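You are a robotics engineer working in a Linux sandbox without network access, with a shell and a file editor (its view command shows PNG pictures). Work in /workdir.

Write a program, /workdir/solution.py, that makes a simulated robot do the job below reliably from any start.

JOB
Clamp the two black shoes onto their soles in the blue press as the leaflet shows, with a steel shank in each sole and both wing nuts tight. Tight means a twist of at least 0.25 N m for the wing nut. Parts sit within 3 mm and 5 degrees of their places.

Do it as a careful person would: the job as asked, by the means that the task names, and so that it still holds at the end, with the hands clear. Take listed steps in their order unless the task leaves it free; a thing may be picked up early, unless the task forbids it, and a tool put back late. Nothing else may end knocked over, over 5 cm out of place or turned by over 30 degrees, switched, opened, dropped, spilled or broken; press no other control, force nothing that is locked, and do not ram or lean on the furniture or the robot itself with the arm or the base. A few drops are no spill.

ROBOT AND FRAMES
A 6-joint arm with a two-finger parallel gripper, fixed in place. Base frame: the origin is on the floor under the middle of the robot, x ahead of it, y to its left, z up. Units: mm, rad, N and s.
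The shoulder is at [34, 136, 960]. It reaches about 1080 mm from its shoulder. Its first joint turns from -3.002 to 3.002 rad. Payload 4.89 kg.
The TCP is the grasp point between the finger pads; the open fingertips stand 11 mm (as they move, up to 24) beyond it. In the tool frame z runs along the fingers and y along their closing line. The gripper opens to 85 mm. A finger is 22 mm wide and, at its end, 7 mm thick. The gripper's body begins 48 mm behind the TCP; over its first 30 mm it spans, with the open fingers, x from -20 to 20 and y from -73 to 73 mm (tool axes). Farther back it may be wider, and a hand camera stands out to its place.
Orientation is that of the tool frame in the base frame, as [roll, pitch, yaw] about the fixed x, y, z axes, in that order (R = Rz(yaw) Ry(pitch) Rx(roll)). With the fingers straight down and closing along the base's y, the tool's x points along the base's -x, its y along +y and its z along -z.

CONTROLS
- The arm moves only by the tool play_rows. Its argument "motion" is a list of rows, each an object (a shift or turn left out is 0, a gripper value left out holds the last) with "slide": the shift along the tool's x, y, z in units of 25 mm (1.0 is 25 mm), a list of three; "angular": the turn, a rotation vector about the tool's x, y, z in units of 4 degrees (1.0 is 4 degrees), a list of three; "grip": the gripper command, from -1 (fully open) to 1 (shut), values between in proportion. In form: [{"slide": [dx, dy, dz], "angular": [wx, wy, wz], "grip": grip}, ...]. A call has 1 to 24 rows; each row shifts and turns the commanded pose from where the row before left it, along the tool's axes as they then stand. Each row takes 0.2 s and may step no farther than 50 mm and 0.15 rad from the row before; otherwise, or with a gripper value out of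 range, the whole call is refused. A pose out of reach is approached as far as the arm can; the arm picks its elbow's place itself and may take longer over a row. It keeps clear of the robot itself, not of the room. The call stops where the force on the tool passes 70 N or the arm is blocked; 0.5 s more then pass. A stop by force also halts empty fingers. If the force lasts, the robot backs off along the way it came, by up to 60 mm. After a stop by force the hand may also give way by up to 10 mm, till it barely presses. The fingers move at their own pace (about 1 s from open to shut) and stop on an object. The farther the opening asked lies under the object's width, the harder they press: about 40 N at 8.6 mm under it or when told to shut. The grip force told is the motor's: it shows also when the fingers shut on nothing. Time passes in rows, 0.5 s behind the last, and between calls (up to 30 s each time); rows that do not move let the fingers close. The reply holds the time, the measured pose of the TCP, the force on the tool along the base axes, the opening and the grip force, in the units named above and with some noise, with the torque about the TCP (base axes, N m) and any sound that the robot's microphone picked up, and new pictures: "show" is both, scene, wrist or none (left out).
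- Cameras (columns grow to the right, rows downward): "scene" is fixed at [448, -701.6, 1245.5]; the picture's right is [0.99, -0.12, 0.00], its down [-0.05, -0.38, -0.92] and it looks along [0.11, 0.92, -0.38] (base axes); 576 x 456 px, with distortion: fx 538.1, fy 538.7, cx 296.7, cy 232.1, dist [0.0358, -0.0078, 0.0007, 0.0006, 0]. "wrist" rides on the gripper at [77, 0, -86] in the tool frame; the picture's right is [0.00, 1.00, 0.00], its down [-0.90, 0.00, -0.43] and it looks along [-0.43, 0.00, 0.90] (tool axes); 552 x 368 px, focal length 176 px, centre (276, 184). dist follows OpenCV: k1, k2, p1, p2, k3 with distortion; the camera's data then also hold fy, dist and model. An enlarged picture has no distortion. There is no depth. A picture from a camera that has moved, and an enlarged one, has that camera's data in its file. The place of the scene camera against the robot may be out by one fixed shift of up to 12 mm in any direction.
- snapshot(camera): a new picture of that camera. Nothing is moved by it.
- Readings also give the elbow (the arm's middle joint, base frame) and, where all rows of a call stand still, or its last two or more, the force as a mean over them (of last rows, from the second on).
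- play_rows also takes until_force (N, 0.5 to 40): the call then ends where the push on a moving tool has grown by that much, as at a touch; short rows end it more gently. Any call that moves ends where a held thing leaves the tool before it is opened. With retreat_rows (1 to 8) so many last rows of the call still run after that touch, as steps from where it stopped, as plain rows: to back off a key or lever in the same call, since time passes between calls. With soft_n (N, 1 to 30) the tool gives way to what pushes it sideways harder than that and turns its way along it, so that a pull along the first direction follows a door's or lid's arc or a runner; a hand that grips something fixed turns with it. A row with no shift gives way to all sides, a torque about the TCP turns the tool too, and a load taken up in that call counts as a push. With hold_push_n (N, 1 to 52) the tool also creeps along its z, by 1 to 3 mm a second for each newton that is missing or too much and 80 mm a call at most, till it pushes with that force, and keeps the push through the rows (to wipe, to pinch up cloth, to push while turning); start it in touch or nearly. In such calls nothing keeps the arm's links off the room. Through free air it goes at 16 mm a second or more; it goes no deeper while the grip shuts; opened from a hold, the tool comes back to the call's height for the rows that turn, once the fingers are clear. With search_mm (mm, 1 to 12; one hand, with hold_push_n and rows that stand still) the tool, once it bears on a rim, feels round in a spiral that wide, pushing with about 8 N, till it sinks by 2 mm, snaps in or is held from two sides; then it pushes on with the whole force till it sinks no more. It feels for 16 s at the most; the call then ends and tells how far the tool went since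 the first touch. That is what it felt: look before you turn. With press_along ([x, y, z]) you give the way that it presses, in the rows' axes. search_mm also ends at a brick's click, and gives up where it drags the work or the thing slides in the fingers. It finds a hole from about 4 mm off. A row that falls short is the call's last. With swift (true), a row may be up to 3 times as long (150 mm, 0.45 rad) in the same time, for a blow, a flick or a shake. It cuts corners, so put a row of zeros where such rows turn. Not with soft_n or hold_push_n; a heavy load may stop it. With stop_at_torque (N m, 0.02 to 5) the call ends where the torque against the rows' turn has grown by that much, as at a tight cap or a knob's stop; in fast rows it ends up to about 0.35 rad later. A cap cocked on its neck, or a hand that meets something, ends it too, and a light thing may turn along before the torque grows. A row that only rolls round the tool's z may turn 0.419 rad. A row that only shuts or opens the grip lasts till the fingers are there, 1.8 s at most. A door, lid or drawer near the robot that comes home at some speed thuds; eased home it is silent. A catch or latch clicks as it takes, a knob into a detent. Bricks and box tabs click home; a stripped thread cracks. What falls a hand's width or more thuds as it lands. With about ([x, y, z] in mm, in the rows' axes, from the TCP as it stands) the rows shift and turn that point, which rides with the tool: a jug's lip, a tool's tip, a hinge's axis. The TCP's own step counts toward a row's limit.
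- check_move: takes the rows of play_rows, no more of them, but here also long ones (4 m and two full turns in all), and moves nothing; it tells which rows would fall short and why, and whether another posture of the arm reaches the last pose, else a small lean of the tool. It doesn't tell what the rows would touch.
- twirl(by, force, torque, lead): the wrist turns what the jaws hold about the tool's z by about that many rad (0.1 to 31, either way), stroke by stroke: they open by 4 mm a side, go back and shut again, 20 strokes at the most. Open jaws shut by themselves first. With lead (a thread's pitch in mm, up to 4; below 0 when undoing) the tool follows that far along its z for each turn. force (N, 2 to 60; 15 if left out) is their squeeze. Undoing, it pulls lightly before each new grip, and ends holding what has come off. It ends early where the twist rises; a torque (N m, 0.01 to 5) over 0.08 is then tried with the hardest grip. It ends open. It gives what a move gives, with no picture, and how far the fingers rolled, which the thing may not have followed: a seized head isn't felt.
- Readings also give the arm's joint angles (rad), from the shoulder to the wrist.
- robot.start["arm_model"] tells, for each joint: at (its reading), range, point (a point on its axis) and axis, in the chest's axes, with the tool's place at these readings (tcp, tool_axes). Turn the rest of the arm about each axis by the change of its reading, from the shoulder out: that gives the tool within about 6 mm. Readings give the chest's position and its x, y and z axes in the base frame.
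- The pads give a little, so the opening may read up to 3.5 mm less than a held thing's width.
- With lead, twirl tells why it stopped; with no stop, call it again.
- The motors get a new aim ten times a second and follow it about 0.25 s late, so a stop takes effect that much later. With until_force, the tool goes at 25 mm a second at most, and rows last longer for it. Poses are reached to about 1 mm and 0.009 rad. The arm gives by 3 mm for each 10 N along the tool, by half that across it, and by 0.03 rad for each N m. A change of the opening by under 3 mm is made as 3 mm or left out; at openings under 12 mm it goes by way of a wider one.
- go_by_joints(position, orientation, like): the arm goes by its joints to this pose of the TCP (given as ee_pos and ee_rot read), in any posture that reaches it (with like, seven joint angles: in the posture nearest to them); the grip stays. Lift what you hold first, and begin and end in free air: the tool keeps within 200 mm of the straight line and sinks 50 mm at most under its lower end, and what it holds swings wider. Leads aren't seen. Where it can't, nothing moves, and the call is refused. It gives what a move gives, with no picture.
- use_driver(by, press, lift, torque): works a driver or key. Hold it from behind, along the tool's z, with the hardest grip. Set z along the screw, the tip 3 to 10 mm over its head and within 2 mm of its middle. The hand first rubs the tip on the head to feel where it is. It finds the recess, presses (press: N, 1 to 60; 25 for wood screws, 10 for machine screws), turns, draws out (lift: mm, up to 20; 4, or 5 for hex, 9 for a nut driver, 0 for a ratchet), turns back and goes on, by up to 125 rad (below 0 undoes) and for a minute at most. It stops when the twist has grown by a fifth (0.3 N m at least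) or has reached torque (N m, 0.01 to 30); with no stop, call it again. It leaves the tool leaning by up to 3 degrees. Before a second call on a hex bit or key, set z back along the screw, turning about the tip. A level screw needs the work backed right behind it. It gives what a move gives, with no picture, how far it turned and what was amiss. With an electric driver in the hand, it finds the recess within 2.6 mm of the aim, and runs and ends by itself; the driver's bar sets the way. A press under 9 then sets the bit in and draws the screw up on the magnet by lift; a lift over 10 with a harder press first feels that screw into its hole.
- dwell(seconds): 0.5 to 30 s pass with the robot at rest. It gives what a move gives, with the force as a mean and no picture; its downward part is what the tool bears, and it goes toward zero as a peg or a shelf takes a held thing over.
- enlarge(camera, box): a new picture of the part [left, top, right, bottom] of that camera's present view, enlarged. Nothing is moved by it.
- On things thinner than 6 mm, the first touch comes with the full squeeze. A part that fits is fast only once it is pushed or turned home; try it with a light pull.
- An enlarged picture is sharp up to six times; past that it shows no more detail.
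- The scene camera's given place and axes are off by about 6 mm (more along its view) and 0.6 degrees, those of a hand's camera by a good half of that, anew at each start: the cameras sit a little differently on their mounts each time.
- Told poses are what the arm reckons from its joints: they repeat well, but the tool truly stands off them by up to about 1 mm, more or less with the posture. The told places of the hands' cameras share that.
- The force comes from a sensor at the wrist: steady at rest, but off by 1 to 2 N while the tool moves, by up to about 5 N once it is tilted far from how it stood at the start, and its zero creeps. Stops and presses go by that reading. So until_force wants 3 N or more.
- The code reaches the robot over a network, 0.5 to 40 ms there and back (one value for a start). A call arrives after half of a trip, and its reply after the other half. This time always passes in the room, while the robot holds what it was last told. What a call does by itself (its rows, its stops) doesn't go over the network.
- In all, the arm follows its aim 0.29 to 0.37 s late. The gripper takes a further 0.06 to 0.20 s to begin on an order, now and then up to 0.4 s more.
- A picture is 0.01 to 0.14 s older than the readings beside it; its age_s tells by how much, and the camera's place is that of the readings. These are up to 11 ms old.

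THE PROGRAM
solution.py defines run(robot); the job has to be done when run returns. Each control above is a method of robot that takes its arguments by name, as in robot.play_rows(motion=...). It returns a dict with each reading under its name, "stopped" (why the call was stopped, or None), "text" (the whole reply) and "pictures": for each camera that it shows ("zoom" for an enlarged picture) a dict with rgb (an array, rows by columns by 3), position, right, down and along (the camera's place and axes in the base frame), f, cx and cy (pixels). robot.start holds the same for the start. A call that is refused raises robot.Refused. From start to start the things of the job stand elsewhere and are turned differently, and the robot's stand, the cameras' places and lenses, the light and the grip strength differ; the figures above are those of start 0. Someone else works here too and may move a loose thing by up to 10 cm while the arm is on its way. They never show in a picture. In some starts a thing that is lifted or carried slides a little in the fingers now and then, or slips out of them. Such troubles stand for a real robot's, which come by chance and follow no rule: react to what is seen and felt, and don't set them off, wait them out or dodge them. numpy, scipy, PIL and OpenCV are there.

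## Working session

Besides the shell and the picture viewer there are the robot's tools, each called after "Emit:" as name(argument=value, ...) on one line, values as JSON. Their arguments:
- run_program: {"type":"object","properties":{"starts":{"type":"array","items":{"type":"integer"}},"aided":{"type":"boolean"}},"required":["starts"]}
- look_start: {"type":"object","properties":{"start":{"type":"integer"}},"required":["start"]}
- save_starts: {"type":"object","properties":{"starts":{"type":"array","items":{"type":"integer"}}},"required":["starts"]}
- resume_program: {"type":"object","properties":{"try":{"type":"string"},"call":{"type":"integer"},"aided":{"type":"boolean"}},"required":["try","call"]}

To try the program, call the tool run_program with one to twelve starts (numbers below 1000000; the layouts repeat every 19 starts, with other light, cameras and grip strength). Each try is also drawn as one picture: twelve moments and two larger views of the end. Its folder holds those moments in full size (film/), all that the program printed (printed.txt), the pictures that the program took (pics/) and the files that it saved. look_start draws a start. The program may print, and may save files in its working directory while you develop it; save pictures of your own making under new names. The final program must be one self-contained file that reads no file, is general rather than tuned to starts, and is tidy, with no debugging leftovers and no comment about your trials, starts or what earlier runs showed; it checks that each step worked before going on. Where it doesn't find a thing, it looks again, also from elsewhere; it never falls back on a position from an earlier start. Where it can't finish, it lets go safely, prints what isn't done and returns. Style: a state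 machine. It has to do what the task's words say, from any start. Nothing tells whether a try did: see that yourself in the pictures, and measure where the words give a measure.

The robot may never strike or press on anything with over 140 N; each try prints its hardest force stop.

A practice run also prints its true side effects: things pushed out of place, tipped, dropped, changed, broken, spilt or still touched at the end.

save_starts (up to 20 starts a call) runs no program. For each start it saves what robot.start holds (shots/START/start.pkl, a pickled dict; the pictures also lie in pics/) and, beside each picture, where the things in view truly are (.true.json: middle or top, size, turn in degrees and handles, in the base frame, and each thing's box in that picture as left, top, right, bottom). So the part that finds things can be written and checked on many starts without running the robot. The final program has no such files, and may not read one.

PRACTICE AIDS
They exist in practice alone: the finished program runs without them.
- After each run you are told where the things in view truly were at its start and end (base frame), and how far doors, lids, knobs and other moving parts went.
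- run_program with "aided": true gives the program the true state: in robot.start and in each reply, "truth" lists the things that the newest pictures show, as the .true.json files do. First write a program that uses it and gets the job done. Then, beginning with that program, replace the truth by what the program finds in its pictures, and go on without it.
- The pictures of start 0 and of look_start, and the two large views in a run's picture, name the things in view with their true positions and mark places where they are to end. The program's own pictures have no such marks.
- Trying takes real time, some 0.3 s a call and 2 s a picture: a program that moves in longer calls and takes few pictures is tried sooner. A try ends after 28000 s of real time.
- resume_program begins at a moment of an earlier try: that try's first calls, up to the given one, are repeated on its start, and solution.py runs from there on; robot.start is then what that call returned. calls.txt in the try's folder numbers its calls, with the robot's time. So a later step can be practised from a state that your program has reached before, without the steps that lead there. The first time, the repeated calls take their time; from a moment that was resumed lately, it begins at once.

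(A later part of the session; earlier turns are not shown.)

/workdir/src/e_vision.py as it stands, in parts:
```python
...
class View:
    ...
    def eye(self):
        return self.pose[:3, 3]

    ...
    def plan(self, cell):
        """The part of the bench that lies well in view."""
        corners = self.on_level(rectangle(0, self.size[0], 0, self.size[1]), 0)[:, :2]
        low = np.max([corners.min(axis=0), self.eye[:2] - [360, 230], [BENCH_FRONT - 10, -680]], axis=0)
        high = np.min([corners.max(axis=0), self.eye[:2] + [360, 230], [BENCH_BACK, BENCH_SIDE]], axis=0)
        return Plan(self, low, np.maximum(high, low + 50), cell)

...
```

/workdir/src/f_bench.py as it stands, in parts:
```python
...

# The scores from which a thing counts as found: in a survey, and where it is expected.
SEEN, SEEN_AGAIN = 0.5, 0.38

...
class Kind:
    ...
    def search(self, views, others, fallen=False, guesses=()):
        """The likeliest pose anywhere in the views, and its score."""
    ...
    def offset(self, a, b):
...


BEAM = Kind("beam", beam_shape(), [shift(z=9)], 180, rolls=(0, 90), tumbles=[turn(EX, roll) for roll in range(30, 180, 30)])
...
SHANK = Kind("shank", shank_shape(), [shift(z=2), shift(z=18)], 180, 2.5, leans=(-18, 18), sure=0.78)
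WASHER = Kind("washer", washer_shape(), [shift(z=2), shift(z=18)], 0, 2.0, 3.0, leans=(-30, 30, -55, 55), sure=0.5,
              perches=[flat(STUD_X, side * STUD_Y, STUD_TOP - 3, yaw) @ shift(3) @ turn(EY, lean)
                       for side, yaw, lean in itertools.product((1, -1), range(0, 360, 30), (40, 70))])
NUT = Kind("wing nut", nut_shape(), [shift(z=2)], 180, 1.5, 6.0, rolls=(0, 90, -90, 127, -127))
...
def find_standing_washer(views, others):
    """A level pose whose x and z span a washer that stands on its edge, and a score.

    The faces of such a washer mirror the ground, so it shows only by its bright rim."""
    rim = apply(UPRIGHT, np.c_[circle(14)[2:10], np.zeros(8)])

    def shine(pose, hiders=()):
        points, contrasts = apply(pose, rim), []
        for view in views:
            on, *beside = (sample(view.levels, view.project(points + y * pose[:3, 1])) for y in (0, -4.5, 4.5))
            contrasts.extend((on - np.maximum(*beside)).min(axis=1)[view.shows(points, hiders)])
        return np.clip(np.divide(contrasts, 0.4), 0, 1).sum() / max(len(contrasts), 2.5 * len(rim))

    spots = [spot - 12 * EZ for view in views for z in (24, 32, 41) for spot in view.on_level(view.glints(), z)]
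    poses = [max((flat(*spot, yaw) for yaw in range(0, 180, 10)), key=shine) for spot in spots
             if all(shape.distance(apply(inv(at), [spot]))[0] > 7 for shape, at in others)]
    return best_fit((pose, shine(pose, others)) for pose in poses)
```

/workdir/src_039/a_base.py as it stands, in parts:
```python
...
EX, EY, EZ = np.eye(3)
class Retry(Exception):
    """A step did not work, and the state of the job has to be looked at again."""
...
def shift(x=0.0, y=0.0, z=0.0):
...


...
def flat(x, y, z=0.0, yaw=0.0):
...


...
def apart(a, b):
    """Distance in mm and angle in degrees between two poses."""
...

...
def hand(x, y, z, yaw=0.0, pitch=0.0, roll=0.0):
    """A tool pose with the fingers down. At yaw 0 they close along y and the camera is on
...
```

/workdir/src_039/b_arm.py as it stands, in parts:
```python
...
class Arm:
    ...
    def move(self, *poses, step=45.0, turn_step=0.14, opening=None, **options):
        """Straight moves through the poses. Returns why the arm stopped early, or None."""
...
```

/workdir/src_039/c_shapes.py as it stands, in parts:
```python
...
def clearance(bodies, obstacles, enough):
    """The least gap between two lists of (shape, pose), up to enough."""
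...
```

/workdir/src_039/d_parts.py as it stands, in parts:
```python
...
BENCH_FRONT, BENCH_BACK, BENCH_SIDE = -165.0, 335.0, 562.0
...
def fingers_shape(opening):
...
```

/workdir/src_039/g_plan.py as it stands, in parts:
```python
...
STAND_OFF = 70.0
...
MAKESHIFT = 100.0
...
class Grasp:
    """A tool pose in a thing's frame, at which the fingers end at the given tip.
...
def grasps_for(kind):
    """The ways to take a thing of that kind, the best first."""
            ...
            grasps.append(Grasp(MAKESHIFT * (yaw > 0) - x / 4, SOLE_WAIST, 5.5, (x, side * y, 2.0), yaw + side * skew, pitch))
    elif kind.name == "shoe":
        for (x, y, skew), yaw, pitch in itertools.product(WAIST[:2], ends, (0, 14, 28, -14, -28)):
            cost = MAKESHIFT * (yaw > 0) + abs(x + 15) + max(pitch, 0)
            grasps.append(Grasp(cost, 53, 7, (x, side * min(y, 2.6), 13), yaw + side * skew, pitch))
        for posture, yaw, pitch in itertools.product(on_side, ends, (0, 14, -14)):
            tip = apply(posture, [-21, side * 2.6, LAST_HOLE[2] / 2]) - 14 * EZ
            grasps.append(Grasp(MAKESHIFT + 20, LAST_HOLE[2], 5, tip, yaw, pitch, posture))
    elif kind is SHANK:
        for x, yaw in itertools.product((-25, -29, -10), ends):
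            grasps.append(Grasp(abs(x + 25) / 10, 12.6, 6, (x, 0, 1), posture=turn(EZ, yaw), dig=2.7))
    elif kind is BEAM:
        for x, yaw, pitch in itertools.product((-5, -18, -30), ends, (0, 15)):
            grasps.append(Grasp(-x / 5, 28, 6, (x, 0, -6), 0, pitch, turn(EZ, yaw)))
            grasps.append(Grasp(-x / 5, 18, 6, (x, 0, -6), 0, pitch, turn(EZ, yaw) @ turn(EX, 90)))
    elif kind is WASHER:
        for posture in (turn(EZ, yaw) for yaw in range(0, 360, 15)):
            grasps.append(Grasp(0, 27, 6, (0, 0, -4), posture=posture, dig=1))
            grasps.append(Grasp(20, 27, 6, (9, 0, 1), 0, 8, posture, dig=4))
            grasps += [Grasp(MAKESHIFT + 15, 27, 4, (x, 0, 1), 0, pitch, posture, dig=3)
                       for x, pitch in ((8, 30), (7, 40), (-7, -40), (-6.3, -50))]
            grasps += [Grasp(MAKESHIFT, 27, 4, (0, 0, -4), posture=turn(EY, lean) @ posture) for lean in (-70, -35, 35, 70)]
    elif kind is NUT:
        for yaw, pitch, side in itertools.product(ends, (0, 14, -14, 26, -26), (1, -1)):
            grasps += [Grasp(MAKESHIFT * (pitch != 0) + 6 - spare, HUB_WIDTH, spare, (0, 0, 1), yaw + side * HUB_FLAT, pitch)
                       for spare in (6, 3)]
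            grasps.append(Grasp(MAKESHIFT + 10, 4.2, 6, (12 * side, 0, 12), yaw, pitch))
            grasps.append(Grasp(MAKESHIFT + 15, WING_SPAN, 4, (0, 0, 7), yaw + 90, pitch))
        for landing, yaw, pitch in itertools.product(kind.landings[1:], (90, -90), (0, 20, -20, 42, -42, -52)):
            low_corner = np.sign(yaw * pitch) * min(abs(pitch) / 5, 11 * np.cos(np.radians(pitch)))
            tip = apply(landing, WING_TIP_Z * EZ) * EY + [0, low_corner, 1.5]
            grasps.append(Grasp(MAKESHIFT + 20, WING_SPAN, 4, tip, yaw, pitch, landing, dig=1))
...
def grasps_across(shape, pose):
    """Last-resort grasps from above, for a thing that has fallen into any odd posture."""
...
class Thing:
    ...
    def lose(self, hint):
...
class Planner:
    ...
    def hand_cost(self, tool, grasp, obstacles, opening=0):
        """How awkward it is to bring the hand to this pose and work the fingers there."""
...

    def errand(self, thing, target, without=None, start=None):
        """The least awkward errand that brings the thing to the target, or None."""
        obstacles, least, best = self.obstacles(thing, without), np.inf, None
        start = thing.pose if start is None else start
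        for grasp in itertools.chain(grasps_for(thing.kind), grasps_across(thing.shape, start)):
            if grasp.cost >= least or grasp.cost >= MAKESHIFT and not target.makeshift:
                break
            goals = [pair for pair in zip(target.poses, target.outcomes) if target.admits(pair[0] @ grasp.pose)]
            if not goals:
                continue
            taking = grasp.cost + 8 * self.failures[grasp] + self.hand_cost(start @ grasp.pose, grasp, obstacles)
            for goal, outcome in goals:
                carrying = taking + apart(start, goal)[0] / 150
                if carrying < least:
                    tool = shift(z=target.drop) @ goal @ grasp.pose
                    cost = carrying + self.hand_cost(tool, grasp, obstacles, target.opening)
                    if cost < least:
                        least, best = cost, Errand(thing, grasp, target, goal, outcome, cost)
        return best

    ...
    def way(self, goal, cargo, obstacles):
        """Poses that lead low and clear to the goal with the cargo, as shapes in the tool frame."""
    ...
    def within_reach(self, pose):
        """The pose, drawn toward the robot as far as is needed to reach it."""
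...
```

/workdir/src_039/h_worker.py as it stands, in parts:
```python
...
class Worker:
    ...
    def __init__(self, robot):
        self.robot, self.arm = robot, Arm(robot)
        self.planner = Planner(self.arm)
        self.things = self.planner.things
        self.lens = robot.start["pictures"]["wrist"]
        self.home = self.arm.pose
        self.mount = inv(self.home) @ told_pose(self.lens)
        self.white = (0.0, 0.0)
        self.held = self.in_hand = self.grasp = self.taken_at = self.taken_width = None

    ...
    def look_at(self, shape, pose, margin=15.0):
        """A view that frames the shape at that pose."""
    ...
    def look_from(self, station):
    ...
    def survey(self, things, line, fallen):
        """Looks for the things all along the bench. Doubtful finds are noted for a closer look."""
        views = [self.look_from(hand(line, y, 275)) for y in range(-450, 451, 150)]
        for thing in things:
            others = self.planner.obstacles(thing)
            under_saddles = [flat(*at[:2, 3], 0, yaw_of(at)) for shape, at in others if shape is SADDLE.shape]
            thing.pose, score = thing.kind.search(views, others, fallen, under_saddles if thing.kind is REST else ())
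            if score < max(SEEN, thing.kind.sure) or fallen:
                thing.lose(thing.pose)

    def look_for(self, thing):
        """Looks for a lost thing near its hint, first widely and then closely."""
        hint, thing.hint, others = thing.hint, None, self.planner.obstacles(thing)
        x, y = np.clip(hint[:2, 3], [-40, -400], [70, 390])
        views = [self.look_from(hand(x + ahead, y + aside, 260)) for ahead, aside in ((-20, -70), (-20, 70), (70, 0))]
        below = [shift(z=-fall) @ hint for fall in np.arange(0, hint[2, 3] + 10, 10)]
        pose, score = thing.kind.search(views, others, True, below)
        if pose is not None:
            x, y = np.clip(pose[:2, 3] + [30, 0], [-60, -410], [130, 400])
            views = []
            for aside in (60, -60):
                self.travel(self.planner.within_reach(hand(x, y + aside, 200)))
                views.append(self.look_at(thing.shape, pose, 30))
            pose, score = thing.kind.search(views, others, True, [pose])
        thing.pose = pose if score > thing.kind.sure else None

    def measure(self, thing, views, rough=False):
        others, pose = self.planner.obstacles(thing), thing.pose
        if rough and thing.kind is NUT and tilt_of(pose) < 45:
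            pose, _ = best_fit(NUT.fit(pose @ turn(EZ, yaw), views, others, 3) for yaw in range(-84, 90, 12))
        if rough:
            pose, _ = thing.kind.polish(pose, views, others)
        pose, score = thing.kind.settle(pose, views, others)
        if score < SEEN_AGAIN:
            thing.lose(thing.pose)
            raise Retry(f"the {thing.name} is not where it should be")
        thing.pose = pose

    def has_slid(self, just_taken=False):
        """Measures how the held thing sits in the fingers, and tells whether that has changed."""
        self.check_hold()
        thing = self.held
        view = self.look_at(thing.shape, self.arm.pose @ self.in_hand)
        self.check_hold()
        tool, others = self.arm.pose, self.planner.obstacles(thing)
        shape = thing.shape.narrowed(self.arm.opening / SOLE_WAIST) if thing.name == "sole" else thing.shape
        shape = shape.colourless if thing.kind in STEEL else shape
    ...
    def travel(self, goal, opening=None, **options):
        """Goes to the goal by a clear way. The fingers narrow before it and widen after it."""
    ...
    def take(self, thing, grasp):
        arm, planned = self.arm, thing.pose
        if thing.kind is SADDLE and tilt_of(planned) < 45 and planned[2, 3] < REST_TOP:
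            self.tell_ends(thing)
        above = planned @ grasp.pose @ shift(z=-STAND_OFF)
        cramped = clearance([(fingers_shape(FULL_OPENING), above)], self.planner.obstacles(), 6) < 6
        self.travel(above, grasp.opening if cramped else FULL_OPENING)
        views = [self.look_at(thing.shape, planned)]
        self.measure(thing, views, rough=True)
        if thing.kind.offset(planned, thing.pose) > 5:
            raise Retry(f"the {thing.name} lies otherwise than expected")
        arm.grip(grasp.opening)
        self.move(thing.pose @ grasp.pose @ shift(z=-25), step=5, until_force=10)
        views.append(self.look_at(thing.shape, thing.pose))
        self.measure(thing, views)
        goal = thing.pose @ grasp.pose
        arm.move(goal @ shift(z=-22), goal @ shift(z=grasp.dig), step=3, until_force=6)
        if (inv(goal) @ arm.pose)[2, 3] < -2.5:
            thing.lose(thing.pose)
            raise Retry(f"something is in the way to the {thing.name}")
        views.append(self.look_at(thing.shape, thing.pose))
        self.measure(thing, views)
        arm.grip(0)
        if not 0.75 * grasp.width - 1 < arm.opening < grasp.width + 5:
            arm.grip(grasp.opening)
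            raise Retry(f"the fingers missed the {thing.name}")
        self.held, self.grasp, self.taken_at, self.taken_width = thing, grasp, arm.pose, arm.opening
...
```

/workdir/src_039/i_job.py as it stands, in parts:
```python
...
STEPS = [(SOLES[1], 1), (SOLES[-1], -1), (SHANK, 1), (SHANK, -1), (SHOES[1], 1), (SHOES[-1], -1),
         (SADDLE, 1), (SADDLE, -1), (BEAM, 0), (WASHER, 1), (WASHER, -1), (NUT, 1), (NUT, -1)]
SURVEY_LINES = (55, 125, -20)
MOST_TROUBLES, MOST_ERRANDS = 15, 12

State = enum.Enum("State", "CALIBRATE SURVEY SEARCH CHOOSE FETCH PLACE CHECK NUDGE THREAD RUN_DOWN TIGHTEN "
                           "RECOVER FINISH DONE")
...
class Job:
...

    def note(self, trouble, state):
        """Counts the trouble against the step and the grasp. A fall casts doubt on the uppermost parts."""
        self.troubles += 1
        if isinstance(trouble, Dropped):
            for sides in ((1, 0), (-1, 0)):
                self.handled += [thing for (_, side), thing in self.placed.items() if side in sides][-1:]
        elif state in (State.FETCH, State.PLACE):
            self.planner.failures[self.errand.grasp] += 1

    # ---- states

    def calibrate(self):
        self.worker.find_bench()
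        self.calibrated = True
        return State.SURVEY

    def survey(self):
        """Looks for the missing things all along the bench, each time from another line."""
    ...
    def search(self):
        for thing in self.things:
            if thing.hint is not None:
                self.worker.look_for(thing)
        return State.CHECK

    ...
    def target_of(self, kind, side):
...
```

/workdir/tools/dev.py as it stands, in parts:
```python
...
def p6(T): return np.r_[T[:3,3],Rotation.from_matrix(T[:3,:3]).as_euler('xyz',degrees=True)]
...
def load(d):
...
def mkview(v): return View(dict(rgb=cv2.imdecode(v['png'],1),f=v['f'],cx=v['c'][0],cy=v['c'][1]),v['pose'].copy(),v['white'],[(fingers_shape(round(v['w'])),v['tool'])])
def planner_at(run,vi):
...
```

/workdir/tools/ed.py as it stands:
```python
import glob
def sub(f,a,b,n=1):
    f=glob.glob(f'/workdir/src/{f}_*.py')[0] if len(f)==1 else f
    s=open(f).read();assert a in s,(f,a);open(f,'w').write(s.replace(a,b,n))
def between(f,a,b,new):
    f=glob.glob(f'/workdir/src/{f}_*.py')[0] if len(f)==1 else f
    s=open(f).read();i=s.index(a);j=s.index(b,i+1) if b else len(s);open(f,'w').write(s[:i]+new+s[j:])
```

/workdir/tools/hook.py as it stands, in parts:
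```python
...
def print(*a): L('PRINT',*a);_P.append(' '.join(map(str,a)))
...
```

```bash
cd /workdir; export OMP_NUM_THREADS=1; bash tools/lg.sh 039_start253 1013 1080 170 | grep -E "TAKE|polish|settle|RETRY" | head -20; echo; bash tools/lg.sh 039_start253 1234 1340 170 | grep -E "TAKE|ff [1-9]|RETRY|NEWPOS" | head -24; grep -n "70 N" runs/039_start253/log.txt | cut -c1-220; echo;  bash tools/lg.sh 039_start256 170 300 170 | grep -E "TAKE|ff [1-9]|RETRY|NEWPOS|held|SLID" | head -24
```

```text
1019 #363 settle washer v [256] -19.9 -116.4 138.0 0.0 0 -60.0 s=0.73 | err [-0.6 -0.7 -0.5] 0 tilt 0
1025 #365 settle washer v [258] -19.5 115.8 138.4 0.0 0 30.0 s=0.73 | err [-0.1 -0.5 -0.1] 0.0 tilt 180
1031 #366 polish wing nut v [260] 21.9 204.2 10.4 -89.9 1.5 39.3 s=0.57 | err [-0.1 -0.7 -0.1] 0.3 tilt 90
1031 #367 settle wing nut v [260] 21.9 204.3 10.4 -90.0 0 39.4 s=0.57 | err [-0.1 -0.7 -0.1] 0.4 tilt 90
1031 TAKE wing nut 21.9 204.3 10.4 -90.0 0 39.4 tool 10.3 218.3 23.4 0.0 0.0 -50.6 w 45.0 cpu 664
1034 #368 polish wing nut v [261] 22.0 203.7 9.8 -90.1 0 38.9 s=0.34 | err [ 0.1 -1.2 -0.8] -0.2 tilt 90
1034 #369 settle wing nut v [261] 21.9 203.8 10.0 -90.0 0.0 39.0 s=0.34 | err [ 0. -1.1 -0.6] 0 tilt 90
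1034 RETRY the wing nut is not where it should be
1057 #372 polish wing nut v [268] 21.9 204.1 10.8 -89.6 -1.2 39.2 s=0.57 | err [-0. -0.8 0.3] 0.1 tilt 90
1057 #373 settle wing nut v [268] 22.0 204.1 10.8 -90.0 0 39.2 s=0.57 | err [-0. -0.8 0.3] 0.2 tilt 90
1057 TAKE wing nut 22.0 204.1 10.8 -90.0 0 39.2 tool 8.2 220.9 26.2 0.0 -20.0 -50.8 w 45.0 cpu 696
1060 #374 polish wing nut v [269] 22.1 203.6 9.8 -90.2 0.1 38.9 s=0.35 | err [ 0.1 -1.3 -0.8] -0.1 tilt 90
1060 #375 settle wing nut v [269] 22.1 203.6 9.8 -90.0 0.0 39.0 s=0.35 | err [ 0.1 -1.3 -0.8] 0 tilt 90
1060 RETRY the wing nut is not where it should be

1251 TAKE wing nut -67.8 -138.4 9.7 -88.7 17.5 -171.2 tool -72.2 -153.7 30.9 18.0 13.1 -77.0 w 45.0 cpu 770
1262 play -73.4 -154.5 36.5 22.0 13.8 -75.1 w 14.8 ff 23.0 F [-0.2 -3.1 6.3] M [0.28, -0.1, 0.14] 
1263 RETRY the fingers missed the wing nut
1273 TAKE wing nut -65.2 -139.0 9.9 -88.2 17.7 -167.3 tool -68.7 -154.3 31.2 18.2 12.6 -73.2 w 45.0 cpu 780
1284 NEWPOS wing nut [ -60.3 -149.6 10.5] 13 97
1284 play -68.9 -157.9 37.2 20.5 13.5 -71.7 w 14.0 ff 22.4 F [-2.8 -2.6 8.3] M [0.24, -0.14, 0.12] stopped in row 1: the force on the tool passed its limit at 70 N (the r
1285 RETRY the fingers missed the wing nut
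1295 TAKE wing nut -67.0 -138.1 10.5 -90.0 18.0 -165.3 tool -69.8 -154.2 31.4 18.6 14.3 -70.6 w 45.0 cpu 789
1306 play -68.8 -155.9 36.7 19.3 14.1 -69.8 w 15.7 ff 23.0 F [-0.9 -3.9 4. ] M [0.36, 0.01, 0.13] stopped in row 3: the held thing left the tool; the commanded pose is no
1307 RETRY the fingers missed the wing nut
1317 TAKE wing nut -66.0 -139.0 9.5 -90.5 18.0 -162.8 tool -68.0 -155.3 30.2 18.6 14.7 -67.9 w 45.0 cpu 802
1328 play -68.2 -155.7 31.9 18.8 14.7 -67.5 w 45.2 ff 23.3 F [-0.4 -2.8 2.4] M [0.37, -0.06, 0.15] stops so far: 1, the hardest at 70 N
1334 play uf7 -16.1 -229.6 31.4 13.8 -38.7 78.0 w 45.2 ff 23.0 F [ 0.8 -3.8 1.2] M [0.33, 0.03, 0.07] STOP9
761:1284    play  -68.9 -157.9 37.2 20.5 13.5 -71.7 w 14.0 ff 22.4 F [-2.8 -2.6  8.3] M [0.24, -0.14, 0.12] stopped in row 1: the force on the tool passed its limit at 70 N (the readings are from af stops so far: 1, the 
762:1285    play  -68.7 -157.2 37.1 20.5 13.8 -71.8 w 52.7 ff 0.0 F [-0.2 -2.7  1.2] M [0.3, -0.06, 0.14]  stops so far: 1, the hardest at 70 N
768:1290    play  -64.8 -138.7 184.7 -0.2 0.3 0.0 w 84.8 ff 0.1 F [ 1.6 -1.4  1. ] M [0.18, 0.2, 0.05]  stops so far: 1, the hardest at 70 N
774:1299    play  -85.0 -177.2 96.2 18.4 14.3 -70.5 w 52.7 ff 0.1 F [ 0.  -2.6  0.3] M [0.28, 0.01, 0.15]  stops so far: 1, the hardest at 70 N
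775:1300    play {'until_force': 10} -74.2 -161.7 54.8 17.5 14.5 -70.6 w 52.7 ff 0.1 F [-0.4 -3.  -0.4] M [0.38, -0.08, 0.12]  stops so far: 1, the hardest at 70 N
777:1303    play {'until_force': 6} -70.5 -154.6 31.8 19.4 14.5 -69.6 w 52.7 ff 0.0 F [ 0.2 -2.2  1.5] M [0.35, 0.0, 0.15] stopped in row 10: dF as much as was asked; the commanded pose now lies on the row's line, stops 
779:1306    play  -68.8 -155.9 36.7 19.3 14.1 -69.8 w 15.7 ff 23.0 F [-0.9 -3.9  4. ] M [0.36, 0.01, 0.13] stopped in row 3: the held thing left the tool; the commanded pose is now the measured one stops so far: 1, the h
780:1307    play  -69.0 -156.0 36.2 19.3 14.2 -69.8 w 53.3 ff 0.0 F [ 0.3 -3.2  0.3] M [0.35, 0.04, 0.16]  stops so far: 1, the hardest at 70 N
786:1312    play  -66.7 -138.9 185.4 0.2 0.1 -0.2 w 85.1 ff 0.1 F [ 1.6 -1.7  0.7] M [0.23, 0.24, 0.05]  stops so far: 1, the hardest at 70 N
792:1321    play  -82.5 -179.4 94.1 18.5 14.7 -67.6 w 53.3 ff 0.0 F [-0.1 -2.9  0.8] M [0.28, -0.01, 0.13]  stops so far: 1, the hardest at 70 N
793:1322    play {'until_force': 10} -72.4 -162.5 55.3 17.0 15.0 -67.9 w 53.3 ff 0.0 F [ 0.2 -3.2  0.5] M [0.36, 0.01, 0.16]  stops so far: 1, the hardest at 70 N
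795:1325    play {'until_force': 6} -68.1 -155.4 31.7 18.6 14.7 -67.5 w 53.3 ff 0.0 F [-0.5 -2.6  2.3] M [0.3, -0.06, 0.13] stopped in row 10: dF as much as was asked; the commanded pose now lies on the row's line, stops
797:1328    play  -68.2 -155.7 31.9 18.8 14.7 -67.5 w 45.2 ff 23.3 F [-0.4 -2.8  2.4] M [0.37, -0.06, 0.15]  stops so far: 1, the hardest at 70 N
800:1334    play {'until_force': 7} -16.1 -229.6 31.4 13.8 -38.7 78.0 w 45.2 ff 23.0 F [ 0.8 -3.8  1.2] M [0.33, 0.03, 0.07] stopped in row 9: dF as much as was asked; the commanded pose now lies on the row's line,  stop
801:1335    play  -16.1 -229.6 31.4 13.8 -38.7 78.0 w 52.7 ff 0.1 F [ 0.7 -3.7  0.7] M [0.3, 0.06, 0.1]  stops so far: 1, the hardest at 70 N
803:1341    play  19.9 -89.9 184.3 -0.4 0.2 0.2 w 84.8 ff 0.0 F [ 1.2 -1.6  1.5] M [0.2, 0.16, 0.05]  stops so far: 1, the hardest at 70 N
809:1347    play  -21.0 -222.5 95.8 -0.0 0.1 -27.0 w 31.1 ff 0.0 F [ 1.5 -1.3  1.2] M [0.15, 0.21, 0.03]  stops so far: 1, the hardest at 70 N
810:1348    play {'until_force': 10} -20.7 -222.8 50.8 -0.0 0.1 -27.0 w 31.1 ff 0.1 F [ 1.8 -1.1  1.1] M [0.15, 0.25, 0.05]  stops so far: 1, the hardest at 70 N
812:1351    play {'until_force': 6} -21.2 -222.5 25.2 0.0 -0.3 -27.0 w 31.1 ff 0.3 F [ 1.6 -2.   2.1] M [0.27, 0.23, 0.05]  stops so far: 1, the hardest at 70 N
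814:1354    play  -21.2 -222.5 25.3 0.0 -0.3 -27.0 w 18.7 ff 22.2 F [ 1.6 -1.7  2. ] M [0.22, 0.21, 0.06]  stops so far: 1, the hardest at 70 N
818:1361    play {'until_force': 10} -20.3 -116.4 186.7 0.1 -0.2 89.6 w 18.7 ff 22.8 F [ 1.3 -1.6  1. ] M [0.18, 0.18, 0.03]  stops so far: 1, the hardest at 70 N
820:1369    play {'until_force': 10} -20.1 -116.4 187.9 0.0 0.4 89.9 w 18.7 ff 22.4 F [ 1.1 -1.4  1.2] M [0.19, 0.16, 0.03]  stops so far: 1, the hardest at 70 N
822:1373    play {'until_force': 7} -19.5 -115.8 175.6 0.0 0.1 89.9 w 18.7 ff 23.0 F [ 1.7 -1.3  1.4] M [0.17, 0.2, 0.03] stopped in row 6: dF as much as was asked; the commanded pose now lies on the row's line,  stops s
824:1374    play {'stop_at_torque': 0.22, 'hold_push_n': 5} -19.5 -116.4 174.8 -0.2 -0.2 -89.6 w 18.7 ff 23.6 F [ 1.7 -1.3  4.8] M [0.15, 0.19, 0.1]  stops so far: 1, the hardest at 70 N
826:1375    play  -19.6 -116.1 173.4 -0.2 -0.2 -89.6 w 58.3 ff 0.0 F [ 1.3 -1.5  2.6] M [0.16, 0.18, 0.06]  stops so far: 1, the hardest at 70 N
827:1378    play  -19.6 -116.1 173.4 -0.1 -0.3 90.3 w 18.7 ff 22.9 F [ 2.  -1.9  1.5] M [0.17, 0.17, 0.02]  stops so far: 1, the hardest at 70 N
828:1379    play {'stop_at_torque': 0.22, 'hold_push_n': 5} -19.7 -115.9 172.8 0.1 -0.7 -90.2 w 18.7 ff 22.7 F [ 1.3 -1.3  4.4] M [0.2, 0.21, 0.08]  stops so far: 1, the hardest at 70 N
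829:1380    play  -19.8 -115.8 171.5 0.1 -0.6 -90.3 w 58.3 ff 0.0 F [ 1.4 -1.5  2.1] M [0.15, 0.21, 0.06]  stops so far: 1, the hardest at 70 N
830:1383    play  -19.6 -116.3 172.3 0.0 -0.3 90.0 w 18.7 ff 22.5 F [ 2.  -1.4  1.5] M [0.16, 0.15, 0.04]  stops so far: 1, the hardest at 70 N
831:1384    play {'stop_at_torque': 0.22} -19.6 -116.3 171.7 0.0 -0.4 -90.1 w 18.7 ff 22.8 F [ 1.3 -1.3 -1.8] M [0.13, 0.16, 0.01]  stops so far: 1, the hardest at 70 N
832:1385    play  -19.8 -116.1 172.6 0.0 -0.4 -90.1 w 58.0 ff 0.1 F [ 1.3 -1.1  0.3] M [0.13, 0.18, 0.02]  stops so far: 1, the hardest at 70 N
833:1388    play  -19.9 -115.9 173.6 -0.3 -0.1 89.5 w 18.7 ff 22.9 F [ 1.6 -1.6  1.6] M [0.18, 0.2, 0.04]  stops so far: 1, the hardest at 70 N
835:1389    play {'stop_at_torque': 0.22} -19.9 -116.3 173.0 0.1 -0.1 -89.9 w 18.7 ff 22.4 F [ 0.4 -1.   1.5] M [0.13, 0.23, 0.05]  stops so far: 1, the hardest at 70 N
836:1390    play  -19.8 -116.4 173.8 0.1 -0.1 -89.9 w 58.3 ff 0.1 F [ 1.3 -1.3  1. ] M [0.14, 0.17, 0.03]  stops so far: 1, the hardest at 70 N
837:1393    play  -19.8 -116.3 173.8 -0.1 0.2 90.2 w 18.7 ff 22.9 F [ 2.3 -1.6  1.4] M [0.18, 0.18, 0.05]  stops so far: 1, the hardest at 70 N
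838:1394    play {'stop_at_torque': 0.22} -19.8 -116.1 173.0 -0.1 -0.0 -89.8 w 18.7 ff 23.0 F [ 1.5 -1.8 -1.1] M [0.2, 0.16, 0.02]  stops so far: 1, the hardest at 70 N
839:1395    play  -19.6 -116.0 174.0 -0.1 -0.0 -90.3 w 58.3 ff 0.0 F [ 1.4 -1.5  0.4] M [0.16, 0.23, 0.05]  stops so far: 1, the hardest at 70 N
840:1398    play  -19.6 -116.1 173.9 -0.0 0.1 89.9 w 18.7 ff 22.3 F [ 2.2 -1.2  1.4] M [0.16, 0.13, 0.06]  stops so far: 1, the hardest at 70 N
841:1399    play {'stop_at_torque': 0.22} -19.6 -116.1 173.3 -0.1 0.2 -89.6 w 18.7 ff 22.8 F [ 1.7 -1.6 -1. ] M [0.12, 0.16, 0.04]  stops so far: 1, the hardest at 70 N
842:1400    play  -19.8 -116.0 174.0 -0.1 0.2 -89.6 w 58.3 ff 0.0 F [ 1.4 -1.3  0.6] M [0.17, 0.2, 0.02]  stops so far: 1, the hardest at 70 N
843:1403    play  -19.7 -116.2 171.4 -0.2 0.1 90.8 w 18.7 ff 23.5 F [ 1.4 -1.6  1.6] M [0.2, 0.21, 0.04]  stops so far: 1, the hardest at 70 N
844:1404    play {'stop_at_torque': 0.22} -19.6 -116.2 170.8 -0.3 -0.0 -89.8 w 18.7 ff 22.6 F [ 1.5 -1.8  1.5] M [0.17, 0.14, 0.02]  stops so far: 1, the hardest at 70 N
845:1405    play  -19.5 -116.1 171.7 -0.3 -0.0 -89.8 w 58.0 ff 0.0 F [ 1.5 -1.   0.5] M [0.07, 0.18, 0.03]  stops so far: 1, the hardest at 70 N
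846:1408    play  -19.6 -116.1 171.8 -0.0 -0.3 90.1 w 18.7 ff 23.2 F [ 1.6 -1.3  1.5] M [0.23, 0.2, 0.06]  stops so far: 1, the hardest at 70 N
848:1409    play {'stop_at_torque': 0.22} -19.6 -116.0 170.9 -0.1 -0.1 -89.6 w 18.7 ff 22.5 F [ 1.2 -1.1  1.7] M [0.11, 0.16, 0.07]  stops so far: 1, the hardest at 70 N
849:1410    play  -19.6 -116.1 171.9 -0.1 -0.1 -89.6 w 58.3 ff 0.1 F [ 0.9 -0.9  1.3] M [0.07, 0.11, 0.03]  stops so far: 1, the hardest at 70 N
850:1413    play  -19.7 -116.1 170.8 -0.1 -0.1 90.4 w 18.7 ff 22.6 F [ 2.4 -1.2  1.6] M [0.13, 0.09, 0.05]  stops so far: 1, the hardest at 70 N
851:1414    play {'stop_at_torque': 0.22} -19.6 -115.9 170.1 0.1 -0.3 -90.0 w 18.7 ff 22.9 F [ 0.9 -1.1  1.8] M [0.12, 0.13, 0.07]  stops so far: 1, the hardest at 70 N
852:1415    play  -19.6 -115.9 170.1 0.1 -0.3 -90.0 w 58.3 ff 0.0 F [ 1.2 -1.3  1.5] M [0.13, 0.17, 0.05]  stops so far: 1, the hardest at 70 N
853:1418    play  -19.9 -116.3 169.4 0.0 0.2 89.9 w 18.7 ff 22.7 F [ 1.9 -1.2  1.4] M [0.11, 0.18, 0.04]  stops so far: 1, the hardest at 70 N
854:1419    play {'stop_at_torque': 0.22} -19.7 -115.9 168.7 0.0 -0.0 -89.8 w 18.7 ff 23.1 F [ 0.9 -0.9  1.3] M [0.07, 0.13, 0.07]  stops so far: 1, the hardest at 70 N
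855:1420    play  -19.7 -115.9 168.7 0.0 -0.0 -89.8 w 58.3 ff 0.1 F [ 1.  -1.3  1.6] M [0.14, 0.13, 0.02]  stops so far: 1, the hardest at 70 N
856:1423    play  -19.8 -116.1 169.0 -0.1 -0.2 90.4 w 18.7 ff 22.5 F [ 1.1 -1.3  1.5] M [0.12, 0.06, 0.03]  stops so far: 1, the hardest at 70 N
857:1424    play {'stop_at_torque': 0.22} -19.7 -116.1 168.2 -0.0 -0.1 -90.0 w 18.7 ff 23.3 F [ 1.1 -1.1  1.1] M [0.11, 0.12, 0.04]  stops so far: 1, the hardest at 70 N
858:1425    play  -19.6 -116.1 169.2 -0.0 -0.1 -90.0 w 58.3 ff 0.0 F [ 1.2 -1.5  0.6] M [0.11, 0.19, 0.04]  stops so far: 1, the hardest at 70 N
859:1428    play  -19.6 -116.4 169.3 -0.2 -0.4 89.9 w 18.7 ff 22.8 F [ 1.2 -1.1  1.8] M [0.11, 0.13, 0.04]  stops so far: 1, the hardest at 70 N
861:1429    play {'stop_at_torque': 0.22} -19.6 -116.1 168.8 -0.1 -0.1 -89.7 w 18.7 ff 23.2 F [ 1.3 -0.8  1.2] M [0.07, 0.18, 0.11]  stops so far: 1, the hardest at 70 N
862:1430    play  -19.6 -116.1 168.8 -0.1 -0.1 -89.7 w 58.3 ff 0.2 F [ 1.2 -0.9  1.4] M [0.1, 0.17, 0.02]  stops so far: 1, the hardest at 70 N
863:1433    play  -19.6 -116.2 168.5 -0.1 -0.2 90.3 w 18.7 ff 22.9 F [ 1.3 -1.   1.9] M [0.13, 0.11, 0.03]  stops so far: 1, the hardest at 70 N
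864:1434    play {'stop_at_torque': 0.22} -19.6 -116.2 168.4 0.0 -0.1 77.4 w 18.7 ff 22.5 F [ 0.9 -1.3  1.3] M [0.16, 0.11, -0.02] stopped in row 3: the torque grew by the amount asked; the commanded pose is now the meas
865:1435    play  -19.6 -116.2 168.4 0.0 -0.1 77.4 w 58.3 ff 0.1 F [ 0.9 -1.2  1.5] M [0.18, 0.11, 0.04]  stops so far: 1, the hardest at 70 N
869:1440    play {'until_force': 8} -19.6 -116.2 166.8 0.0 -0.2 78.4 w 58.3 ff 0.1 F [ 1.1 -1.4  1.6] M [0.16, 0.16, 0.04]  stops so far: 1, the hardest at 70 N
870:1442    play  -19.6 -116.1 166.8 0.0 -0.2 78.4 w 18.7 ff 22.4 F [ 0.8 -1.4  1.9] M [0.08, 0.15, 0.07]  stops so far: 1, the hardest at 70 N
871:1463    play  -19.6 -116.1 166.8 -0.0 0.1 48.7 w 58.9 ff 0.1 F [ 1.4 -1.6  1.8] M [0.2, 0.17, 0.03]  stops so far: 1, the hardest at 70 N
874:1468    play {'until_force': 8} -17.7 116.3 166.5 -0.0 -0.2 76.5 w 58.9 ff 0.0 F [ 1.3 -1.1  2.2] M [0.1, 0.17, 0.03]  stops so far: 1, the hardest at 70 N
875:1470    play  -19.2 116.8 166.3 0.2 -0.2 76.5 w 18.7 ff 22.2 F [-1.  -0.7  2.1] M [0.1, 0.25, 0.05]  stops so far: 1, the hardest at 70 N
876:1489    play  -19.2 115.7 166.0 0.3 -0.1 50.2 w 58.3 ff 0.1 F [ 1.4 -1.5  1.8] M [0.17, 0.24, 0.03]  stops so far: 1, the hardest at 70 N
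879:1494    play {'until_force': 8} -19.8 -115.7 167.1 -0.1 -0.4 61.9 w 58.3 ff 0.1 F [ 1.1 -1.4  1.9] M [0.18, 0.12, 0.03]  stops so far: 1, the hardest at 70 N
880:1496    play  -19.7 -115.8 166.8 -0.1 -0.1 62.0 w 18.7 ff 23.0 F [ 1.3 -1.2  2.9] M [0.24, 0.07, 0.02]  stops so far: 1, the hardest at 70 N
881:1507    play  -19.9 -115.9 166.7 -0.4 0.1 47.0 w 57.6 ff 0.1 F [ 0.9 -1.1  1.7] M [0.06, 0.12, 0.03]  stops so far: 1, the hardest at 70 N

180 play -103.7 384.1 41.2 0.1 0.2 88.1 w 12.3 ff 23.5 F [-0.3 -0.3 0.3] M [0, -0.03, 0.01] 
183 #91 held 0.89 0.2 [0.0 0.0 -0.4 0 0.1 0.0] shank v [42] -102.8 408.4 48.0 0.0 0 88.2 s=0.82 | err [0.4 0.1 0.4] 0.3 tilt 1
184 play -99.2 345.8 104.7 -0.1 -0.1 80.4 w 0.0 ff 19.4 F [-0.3 0.1 0.1] M [-0.02, -0.05, -0.01] stopped in row 5: the held thing left the tool; the commanded pose is now
185 RETRY the shank has slipped out of the fingers
221 TAKE shank -99.8 406.4 17.7 0 0.0 100.7 tool -94.4 377.9 43.2 0 0.0 100.7 w 12.6 cpu 192
232 play -94.8 378.2 42.0 0.3 -0.1 101.1 w 12.3 ff 23.7 F [-1.1 -0.1 2.7] M [0.01, 0.06, 0.0] 
235 #104 held 0.90 0.7 [-0.4 0.0 0.3 0.0 -0.7 0.0] shank v [57] -99.6 406.6 45.8 -0.1 0.1 100.9 s=0.65 | err [ 0.6 0.3 -0.8] 0.1 tilt 1
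236 play -62.6 -3.2 134.6 0.3 -0.4 12.1 w 0.0 ff 19.5 F [ 0.2 -0.2 -0. ] M [0.01, 0.05, 0.0] stopped in row 24: the held thing left the tool; the commanded pose is now th
237 RETRY the shank has slipped out of the fingers
272 TAKE shank -24.9 13.7 29.1 17.1 -8.1 2.4 tool 0.7 7.3 57.3 -17.1 8.1 -177.6 w 12.6 cpu 203
284 play 1.3 7.0 56.0 -17.8 8.7 -177.6 w 11.5 ff 23.9 F [-0.8 -0.5 0.3] M [0.06, -0.13, -0.08] 
285 play 0.9 6.9 85.9 -17.8 8.7 -177.6 w 0.0 ff 19.6 F [-0.7 -0.6 -0.2] M [0.13, -0.11, -0.07] stopped in row 4: the held thing left the tool; the commanded pose is now t
286 RETRY the shank has slipped out of the fingers
```

```bash
cd /workdir; grep -h "the exp 4" runs/038*/log.txt | cut -c1-200; python3 - <<'E'
import glob,re
for f in sorted(glob.glob('/workdir/runs/039*/log.txt')):
    L=open(f).read().split('\n')
    for i,l in enumerate(L):
        if 'TAKE washer' in l:
            t=l.split()
            z=float(t[5]);pitch=float(t[14])
            if abs(pitch)<3: continue
            out=[]
            for m in L[i+1:i+22]:
                if '==' in m and 'PLACE' in m: out.append('OK');break
                if 'RETRY' in m: out.append(m.split('RETRY')[1][:22]);break
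                g=re.search(r'play (\{.*\})? +(\S+) (\S+) (\S+) .* w (\S+) ff (\S+) F \[(.*?)\]',m)
                if g and ("6}" in m or float(g[6])>5): out.append(f"z{float(g[4])-z:.1f} w{g[5]} F{g[7].split()[2]}")
            print(f[-11:-8],t[0],'z',z,'tilt',t[6],t[7],'tool',t[13],t[14],'ff',*out,sep=' ')
E
```

```text
447 PRINT the exp 4  1.3/5/24.4+ 1.3/3/24.4+ 1.1/3/26.4+ 1.5/7/24.4+ 1.5/3/26.0+ 1.3/7/24.4+
448 PRINT the exp 4  1.1/6/24.6+ 1.4/5/25.4+ 1.4/6/25.0+ 1.4/2/25.0+ 1.4/2/24.6+ 1.6/2/25.0+
439 PRINT the exp 4  1.4/3/24.8+ 1.6/6/24.4+ 1.2/3/26.3+ 1.5/3/24.4+ 1.4/6/24.4+ 1.8/6/24.4+
250 620 z 0.4 tilt 0.0 -0.0 tool 0.0 -22.0 ff z26.6 w36.4 F0.6 z27.9 w0.0 F2.3  the fingers missed th
250 642 z 0.8 tilt 0.0 -0.0 tool 0.0 -22.0 ff z25.3 w35.6 F-0.4 z27.8 w0.0 F4.  the fingers missed th
250 681 z 1.2 tilt -0.6 3.9 tool -0.7 -26.1 ff z25.8 w35.3 F3.1 z26.3 w0.0 F1.8  the fingers missed th
250 703 z 0.1 tilt 0.0 -0.0 tool 0.0 -22.0 ff z26.1 w36.4 F0.9 z28.2 w0.0 F4.7  the fingers missed th
250 725 z 0.6 tilt -0.0 -0.0 tool 0.0 -22.0 ff z25.7 w36.4 F0.7 z27.8 w0.0 F3.3  the fingers missed th
250 747 z 0.6 tilt 0.0 -0.0 tool 0.0 -22.0 ff z26.7 w36.0 F0.5 z28.1 w0.0 F3.  the fingers missed th
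250 927 z 20.7 tilt 1.0 18.5 tool 5.7 -48.0 ff z22.3 w35.6 F0.6 z22.3 w24.8 F0.5 OK
250 952 z 0.5 tilt -0.0 0.0 tool -0.0 -8.0 ff z23.4 w39.2 F1.1 z24.8 w24.8 F3.1 OK
250 998 z 2.2 tilt 7.1 -6.6 tool -0.0 -22.0 ff z25.4 w36.4 F-0. z26.8 w0.0 F2.2  the fingers missed th
250 1037 z 3.4 tilt 7.9 -1.7 tool 9.3 -29.3 ff z39.6 w35.3 F0.2  something is in the w
253 618 z 7.3 tilt 26.1 1.2 tool 5.6 17.5 ff z19.6 w38.9 F1.6 z20.4 w0.0 F2.3  the fingers missed th
253 640 z 6.6 tilt 25.0 1.5 tool -1.6 17.0 ff z19.0 w39.2 F1.1 z19.9 w26.5 F1.9 OK
253 691 z 138.5 tilt 0.0 -0.0 tool 0.0 -8.0 ff z22.6 w38.9 F3.2 z24.0 w24.5 F6.3 OK
253 774 z 1.7 tilt 0.0 0.0 tool 0.0 -30.0 ff z24.1 w35.6 F0.3 z24.9 w24.8 F2.2 OK
253 799 z 1.2 tilt 0.0 -0.0 tool 0.0 -8.0 ff z22.7 w39.2 F0.8 z24.3 w24.5 F3.2 OK
253 851 z 0.5 tilt 0.0 -0.0 tool 0.0 -8.0 ff z23.8 w39.2 F3.7 z25.1 w26.5 F5.5 OK
255 817 z 0.8 tilt -0.0 0.0 tool -0.0 -8.0 ff z22.5 w39.5 F4.6 z24.0 w24.4 F7.1 OK
255 863 z 0.7 tilt -0.0 0.0 tool -0.0 -8.0 ff z22.8 w39.3 F2.4 z26.4 w0.0 F7.4  the fingers missed th
255 902 z 0.8 tilt 0.2 -0.0 tool -0.0 -7.8 ff z22.6 w38.7 F2.5 z24.0 w26.0 F5.9 OK
257 931 z 0.8 tilt -0.0 0.0 tool 0.0 40.0 ff z23.9 w35.0 F2.1 z24.6 w24.3 F3.5 OK
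257 956 z 0.6 tilt -0.0 -0.0 tool -0.0 -8.0 ff z23.4 w39.1 F0.2 z24.5 w24.3 F2.6 OK
257 1002 z 0.7 tilt 0.0 0.0 tool 0.0 -8.0 ff z23.0 w39.1 F0. z24.3 w25.1 F2.7 z52.6 w0.0 F-1.1  the washer has slippe
257 1046 z 0.6 tilt 0.0 -0.0 tool -0.0 -8.0 ff z23.1 w38.8 F3.2 z24.6 w24.3 F4.6 OK
257 1141 z 0.5 tilt -0.0 -0.0 tool -0.0 -8.0 ff z23.2 w39.5 F1. z24.8 w25.8 F2.9 OK
257 1194 z 1.2 tilt -0.0 -0.0 tool -0.0 -8.0 ff z22.5 w38.8 F2.4 z24.4 w24.3 F5.1 OK
258 711 z 138.8 tilt 0.0 0.0 tool -0.0 -8.0 ff z22.4 w40.0 F4.5 z24.6 w25.2 F6.8 z39.1 w0.0 F-1.2  the washer has slippe
258 755 z 1.3 tilt -0.0 0.0 tool -0.0 -8.0 ff z23.2 w39.1 F1.7 z24.8 w24.4 F4.4 OK
258 884 z 1.3 tilt -0.0 0.0 tool -0.0 -8.0 ff z23.1 w39.1 F4.6 z24.7 w26.1 F7.1 z51.5 w0.0 F-1.  the washer has slippe
258 985 z 1.5 tilt -0.0 0.0 tool -0.0 -8.0 ff z23.0 w39.1 F0. z24.7 w24.4 F2.5 OK
```

```bash
cd /workdir; export OMP_NUM_THREADS=1; cat > /tmp/e.py <<'E'
exec(open('/workdir/tools/ed.py').read())
between('g','    elif kind is SHANK:','    elif kind is BEAM:','''    elif kind is SHANK:
        for x, yaw, spare in itertools.product((-25, -29, -10), ends, (6, 2.5)):
            grasps.append(Grasp(abs(x + 25) / 10 + 10 * (6 - spare), 12.6, spare, (x, 0, 1), posture=turn(EZ, yaw), dig=2.7))
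''')
between('g','    elif kind is WASHER:','    elif kind is NUT:','''    elif kind is WASHER:
        for posture in (turn(EZ, yaw) for yaw in range(0, 360, 15)):
            grasps.append(Grasp(0, 27, 6, (0, 0, -5), posture=posture, dig=1))
            # Off a flat ground, only the fingers' low corners get hold of it.
            for pitch in (8, -8, 18, -18, 30, 40, -40, -50):
                x, steep = np.sign(pitch) * (11 * np.cos(np.radians(pitch)) - 1.6), abs(pitch) > 8
                grasps.append(Grasp(7 + steep * (MAKESHIFT + 8), 27, 6 - 2 * steep, (x, 0, 1), 0, pitch, posture, dig=3.5))
            grasps += [Grasp(MAKESHIFT, 27, 4, (0, 0, -4), posture=turn(EY, lean) @ posture) for lean in (-70, -35, 35, 70)]
''')
sub('g','''        for grasp in itertools.chain(grasps_for(thing.kind), grasps_across(thing.shape, start)):
''','''        for grasp in itertools.chain(grasps_for(thing.kind), () if thing.kind is WASHER else grasps_across(thing.shape, start)):
''')
sub('g','''    def errand(self''','''    def crowds_arm(self, tool):
        """Whether the hand's body or the wrist would touch something at this pose."""
        reach = self.arm.reach(tool)
        return reach is not None and clearance(reach[1], self.obstacles(), 2) < 2

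    def errand(self''')
sub('f','''for spot in spots
             if all(''','''for spot in spots
             if spot[0] > BENCH_FRONT + 12 and all(''')
sub('f','''# The scores from which a thing counts as found: in a survey, and where it is expected.
SEEN, SEEN_AGAIN = 0.5, 0.38''','''# The scores from which a thing counts as found: in a survey, where it is expected, and by a glint alone.
SEEN, SEEN_AGAIN, SEEN_BY_GLINT = 0.5, 0.38, 0.62''')
sub('h','''                thing.lose(thing.pose)

    def look_for''','''                thing.lose(thing.pose)
            if thing.kind is WASHER and fallen:
                self.topple(thing, views)

    def look_for''')
between('h','    def look_for','    def measure','''    def look_for(self, thing):
        """Looks for a lost thing near its hint, first widely and then closely."""
        hint, thing.hint, others = thing.hint, None, self.planner.obstacles(thing)
        x, y = np.clip(hint[:2, 3], [-40, -400], [70, 390])
        wide = [self.look_from(hand(x + ahead, y + aside, 260)) for ahead, aside in ((-20, -70), (-20, 70), (70, 0))]
        below = [shift(z=-fall) @ hint for fall in np.arange(0, hint[2, 3] + 10, 10)]
        pose, score = thing.kind.search(wide, others, True, below)
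        if pose is not None:
            x, y = np.clip(pose[:2, 3] + [30, 0], [-60, -410], [130, 400])
            close = []
            for aside in (60, -60):
                self.travel(self.planner.within_reach(hand(x, y + aside, 200)))
                close.append(self.look_at(thing.shape, pose, 30))
            pose, score = thing.kind.search(close, others, True, [pose])
        thing.pose = pose if score > thing.kind.sure else None
        if thing.kind is WASHER and thing.pose is None:
            self.topple(thing, wide)

    def topple(self, washer, views):
        """If the lost washer stands on its edge, pushes it over with the shut fingers and notes where to look for it."""
        obstacles = self.planner.obstacles()
        standing, score = find_standing_washer(views, obstacles)
        if score < SEEN_BY_GLINT or sum(apart(standing, earlier)[0] < 15 for earlier in self.toppled) > 1:
            return
        strokes = [[Grasp(0, 0, 0, (0, y, 3), yaw, pitch) for y in (20 * side, 0)]
                   for side, yaw, pitch in itertools.product((1, -1), range(0, 360, 45), (0, 20, -20, 40, -40))]
        costs = [sum(self.planner.hand_cost(standing @ end.pose, end, obstacles) for end in stroke) for stroke in strokes]
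        if min(costs) < np.inf:
            start, end = (standing @ end.pose for end in strokes[np.argmin(costs)])
            self.toppled.append(standing)
            washer.lose(standing)
            self.travel(start @ shift(z=-STAND_OFF), 0)
            self.arm.move(start, end, step=5, until_force=5)
            self.move(self.arm.aim @ shift(z=-STAND_OFF), step=10)

''')
sub('h','''        self.white = (0.0, 0.0)
''','''        self.white, self.toppled = (0.0, 0.0), []
''')
sub('h','''        goal = thing.pose @ grasp.pose
''','''        goal = thing.pose @ grasp.pose
        if self.planner.crowds_arm(goal):
            raise Retry(f"the arm has no room at the {thing.name}")
''')
sub('h','''        if thing.kind.offset(planned, thing.pose) > 5:
''','''        if thing.kind.offset(planned, thing.pose) > 5 or self.planner.crowds_arm(thing.pose @ grasp.pose):
''')
sub('i','''            if thing.hint is not None:
''','''            while thing.hint is not None:
''')
between('i','    def note(self','    # ---- states','''    def note(self, trouble, state):
        """Counts the trouble against the step and the grasp. Until the beam is on, a fall casts doubt on the uppermost parts."""
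        self.troubles += 1
        if isinstance(trouble, Dropped):
            for hit in (1, -1) if (BEAM, 0) not in self.placed else ():
                self.handled += [thing for (_, side), thing in self.placed.items() if side == hit][-1:]
        elif state in (State.FETCH, State.PLACE):
            self.planner.failures[self.errand.grasp] += 1

''')
sub('i','MOST_TROUBLES, MOST_ERRANDS = 15, 12','MOST_TROUBLES, MOST_ERRANDS = 18, 16')
E
python3 /tmp/e.py; cat > /tmp/a.py <<'E'
exec(open('/workdir/tools/dev.py').read())
for run,vi in (('034_start245',195),('039_start252',141),('039_start255',240),('039_start258',125)):
    j=planner_at(run,vi);w=j.worker;V,_=load(run);t0=time.time()
    w.travel=lambda p,o:print(run,'travel',p6(p@turn(EY,180)).round(),len(j.planner.way(p,[(fingers_shape(0),np.eye(4))],j.planner.obstacles())))
    j.arm.move=lambda *p,**k:print('  move',[p6(q@turn(EY,180)).round() for q in p]) if len(p)>1 else None
    w.topple([t for t in j.things if t.kind is WASHER and t.pose is None][0],[mkview(v) for v in V[vi:vi+3]]);print(round(time.time()-t0))
V,_=load('039_start256');j=planner_at('039_start256',len(V)-1)
sh=[t for t in j.things if t.kind is SHANK and t.pose is None][0];sh.pose=flat(-25.5,-6.5,22,14)
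for st in STEPS[:2]: j.placed[st]=[t for t in j.things if t.kind is st[0]][0]
e=j.plan(sh,j.target_of(SHANK,-1));print(e.cost,e.grasp.opening,p6(sh.pose@e.grasp.pose@turn(EY,180)),p6(e.goal))
E
python3 /tmp/a.py
```

```text
034_start245 travel [-101.  139.  111.    0.  -40.  -35.] 3
  move [array([-64., 113.,  58.,   0., -40., -35.]), array([-68., 133.,  58.,   0., -40., -35.])]
3
039_start252 travel [ 35. 257. 109.   0.  -0.   5.] 9
  move [array([ 35., 257.,  39.,   0.,  -0.,   5.]), array([ 20., 269.,  39.,   0.,  -0.,   5.])]
3
039_start255 travel [  37. -345.  109.   -0.   -0.  -45.] 3
  move [array([  37., -345.,   39.,   -0.,   -0.,  -45.]), array([  17., -345.,   39.,   -0.,   -0.,  -45.])]
2
039_start258 travel [-67. 233. 117.   0.   0.  25.] 3
  move [array([-67., 233.,  47.,   0.,   0.,  25.]), array([-86., 240.,  47.,   0.,   0.,  25.])]
2Traceback (most recent call last):
  File "/tmp/a.py", line 10, in <module>
    e=j.plan(sh,j.target_of(SHANK,-1));print(e.cost,e.grasp.opening,p6(sh.pose@e.grasp.pose@turn(EY,180)),p6(e.goal))
  File "/workdir/src/i_job.py", line 275, in plan
    raise Retry(f"the {thing.name} cannot be taken as it lies")
Retry: the shank cannot be taken as it lies
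```

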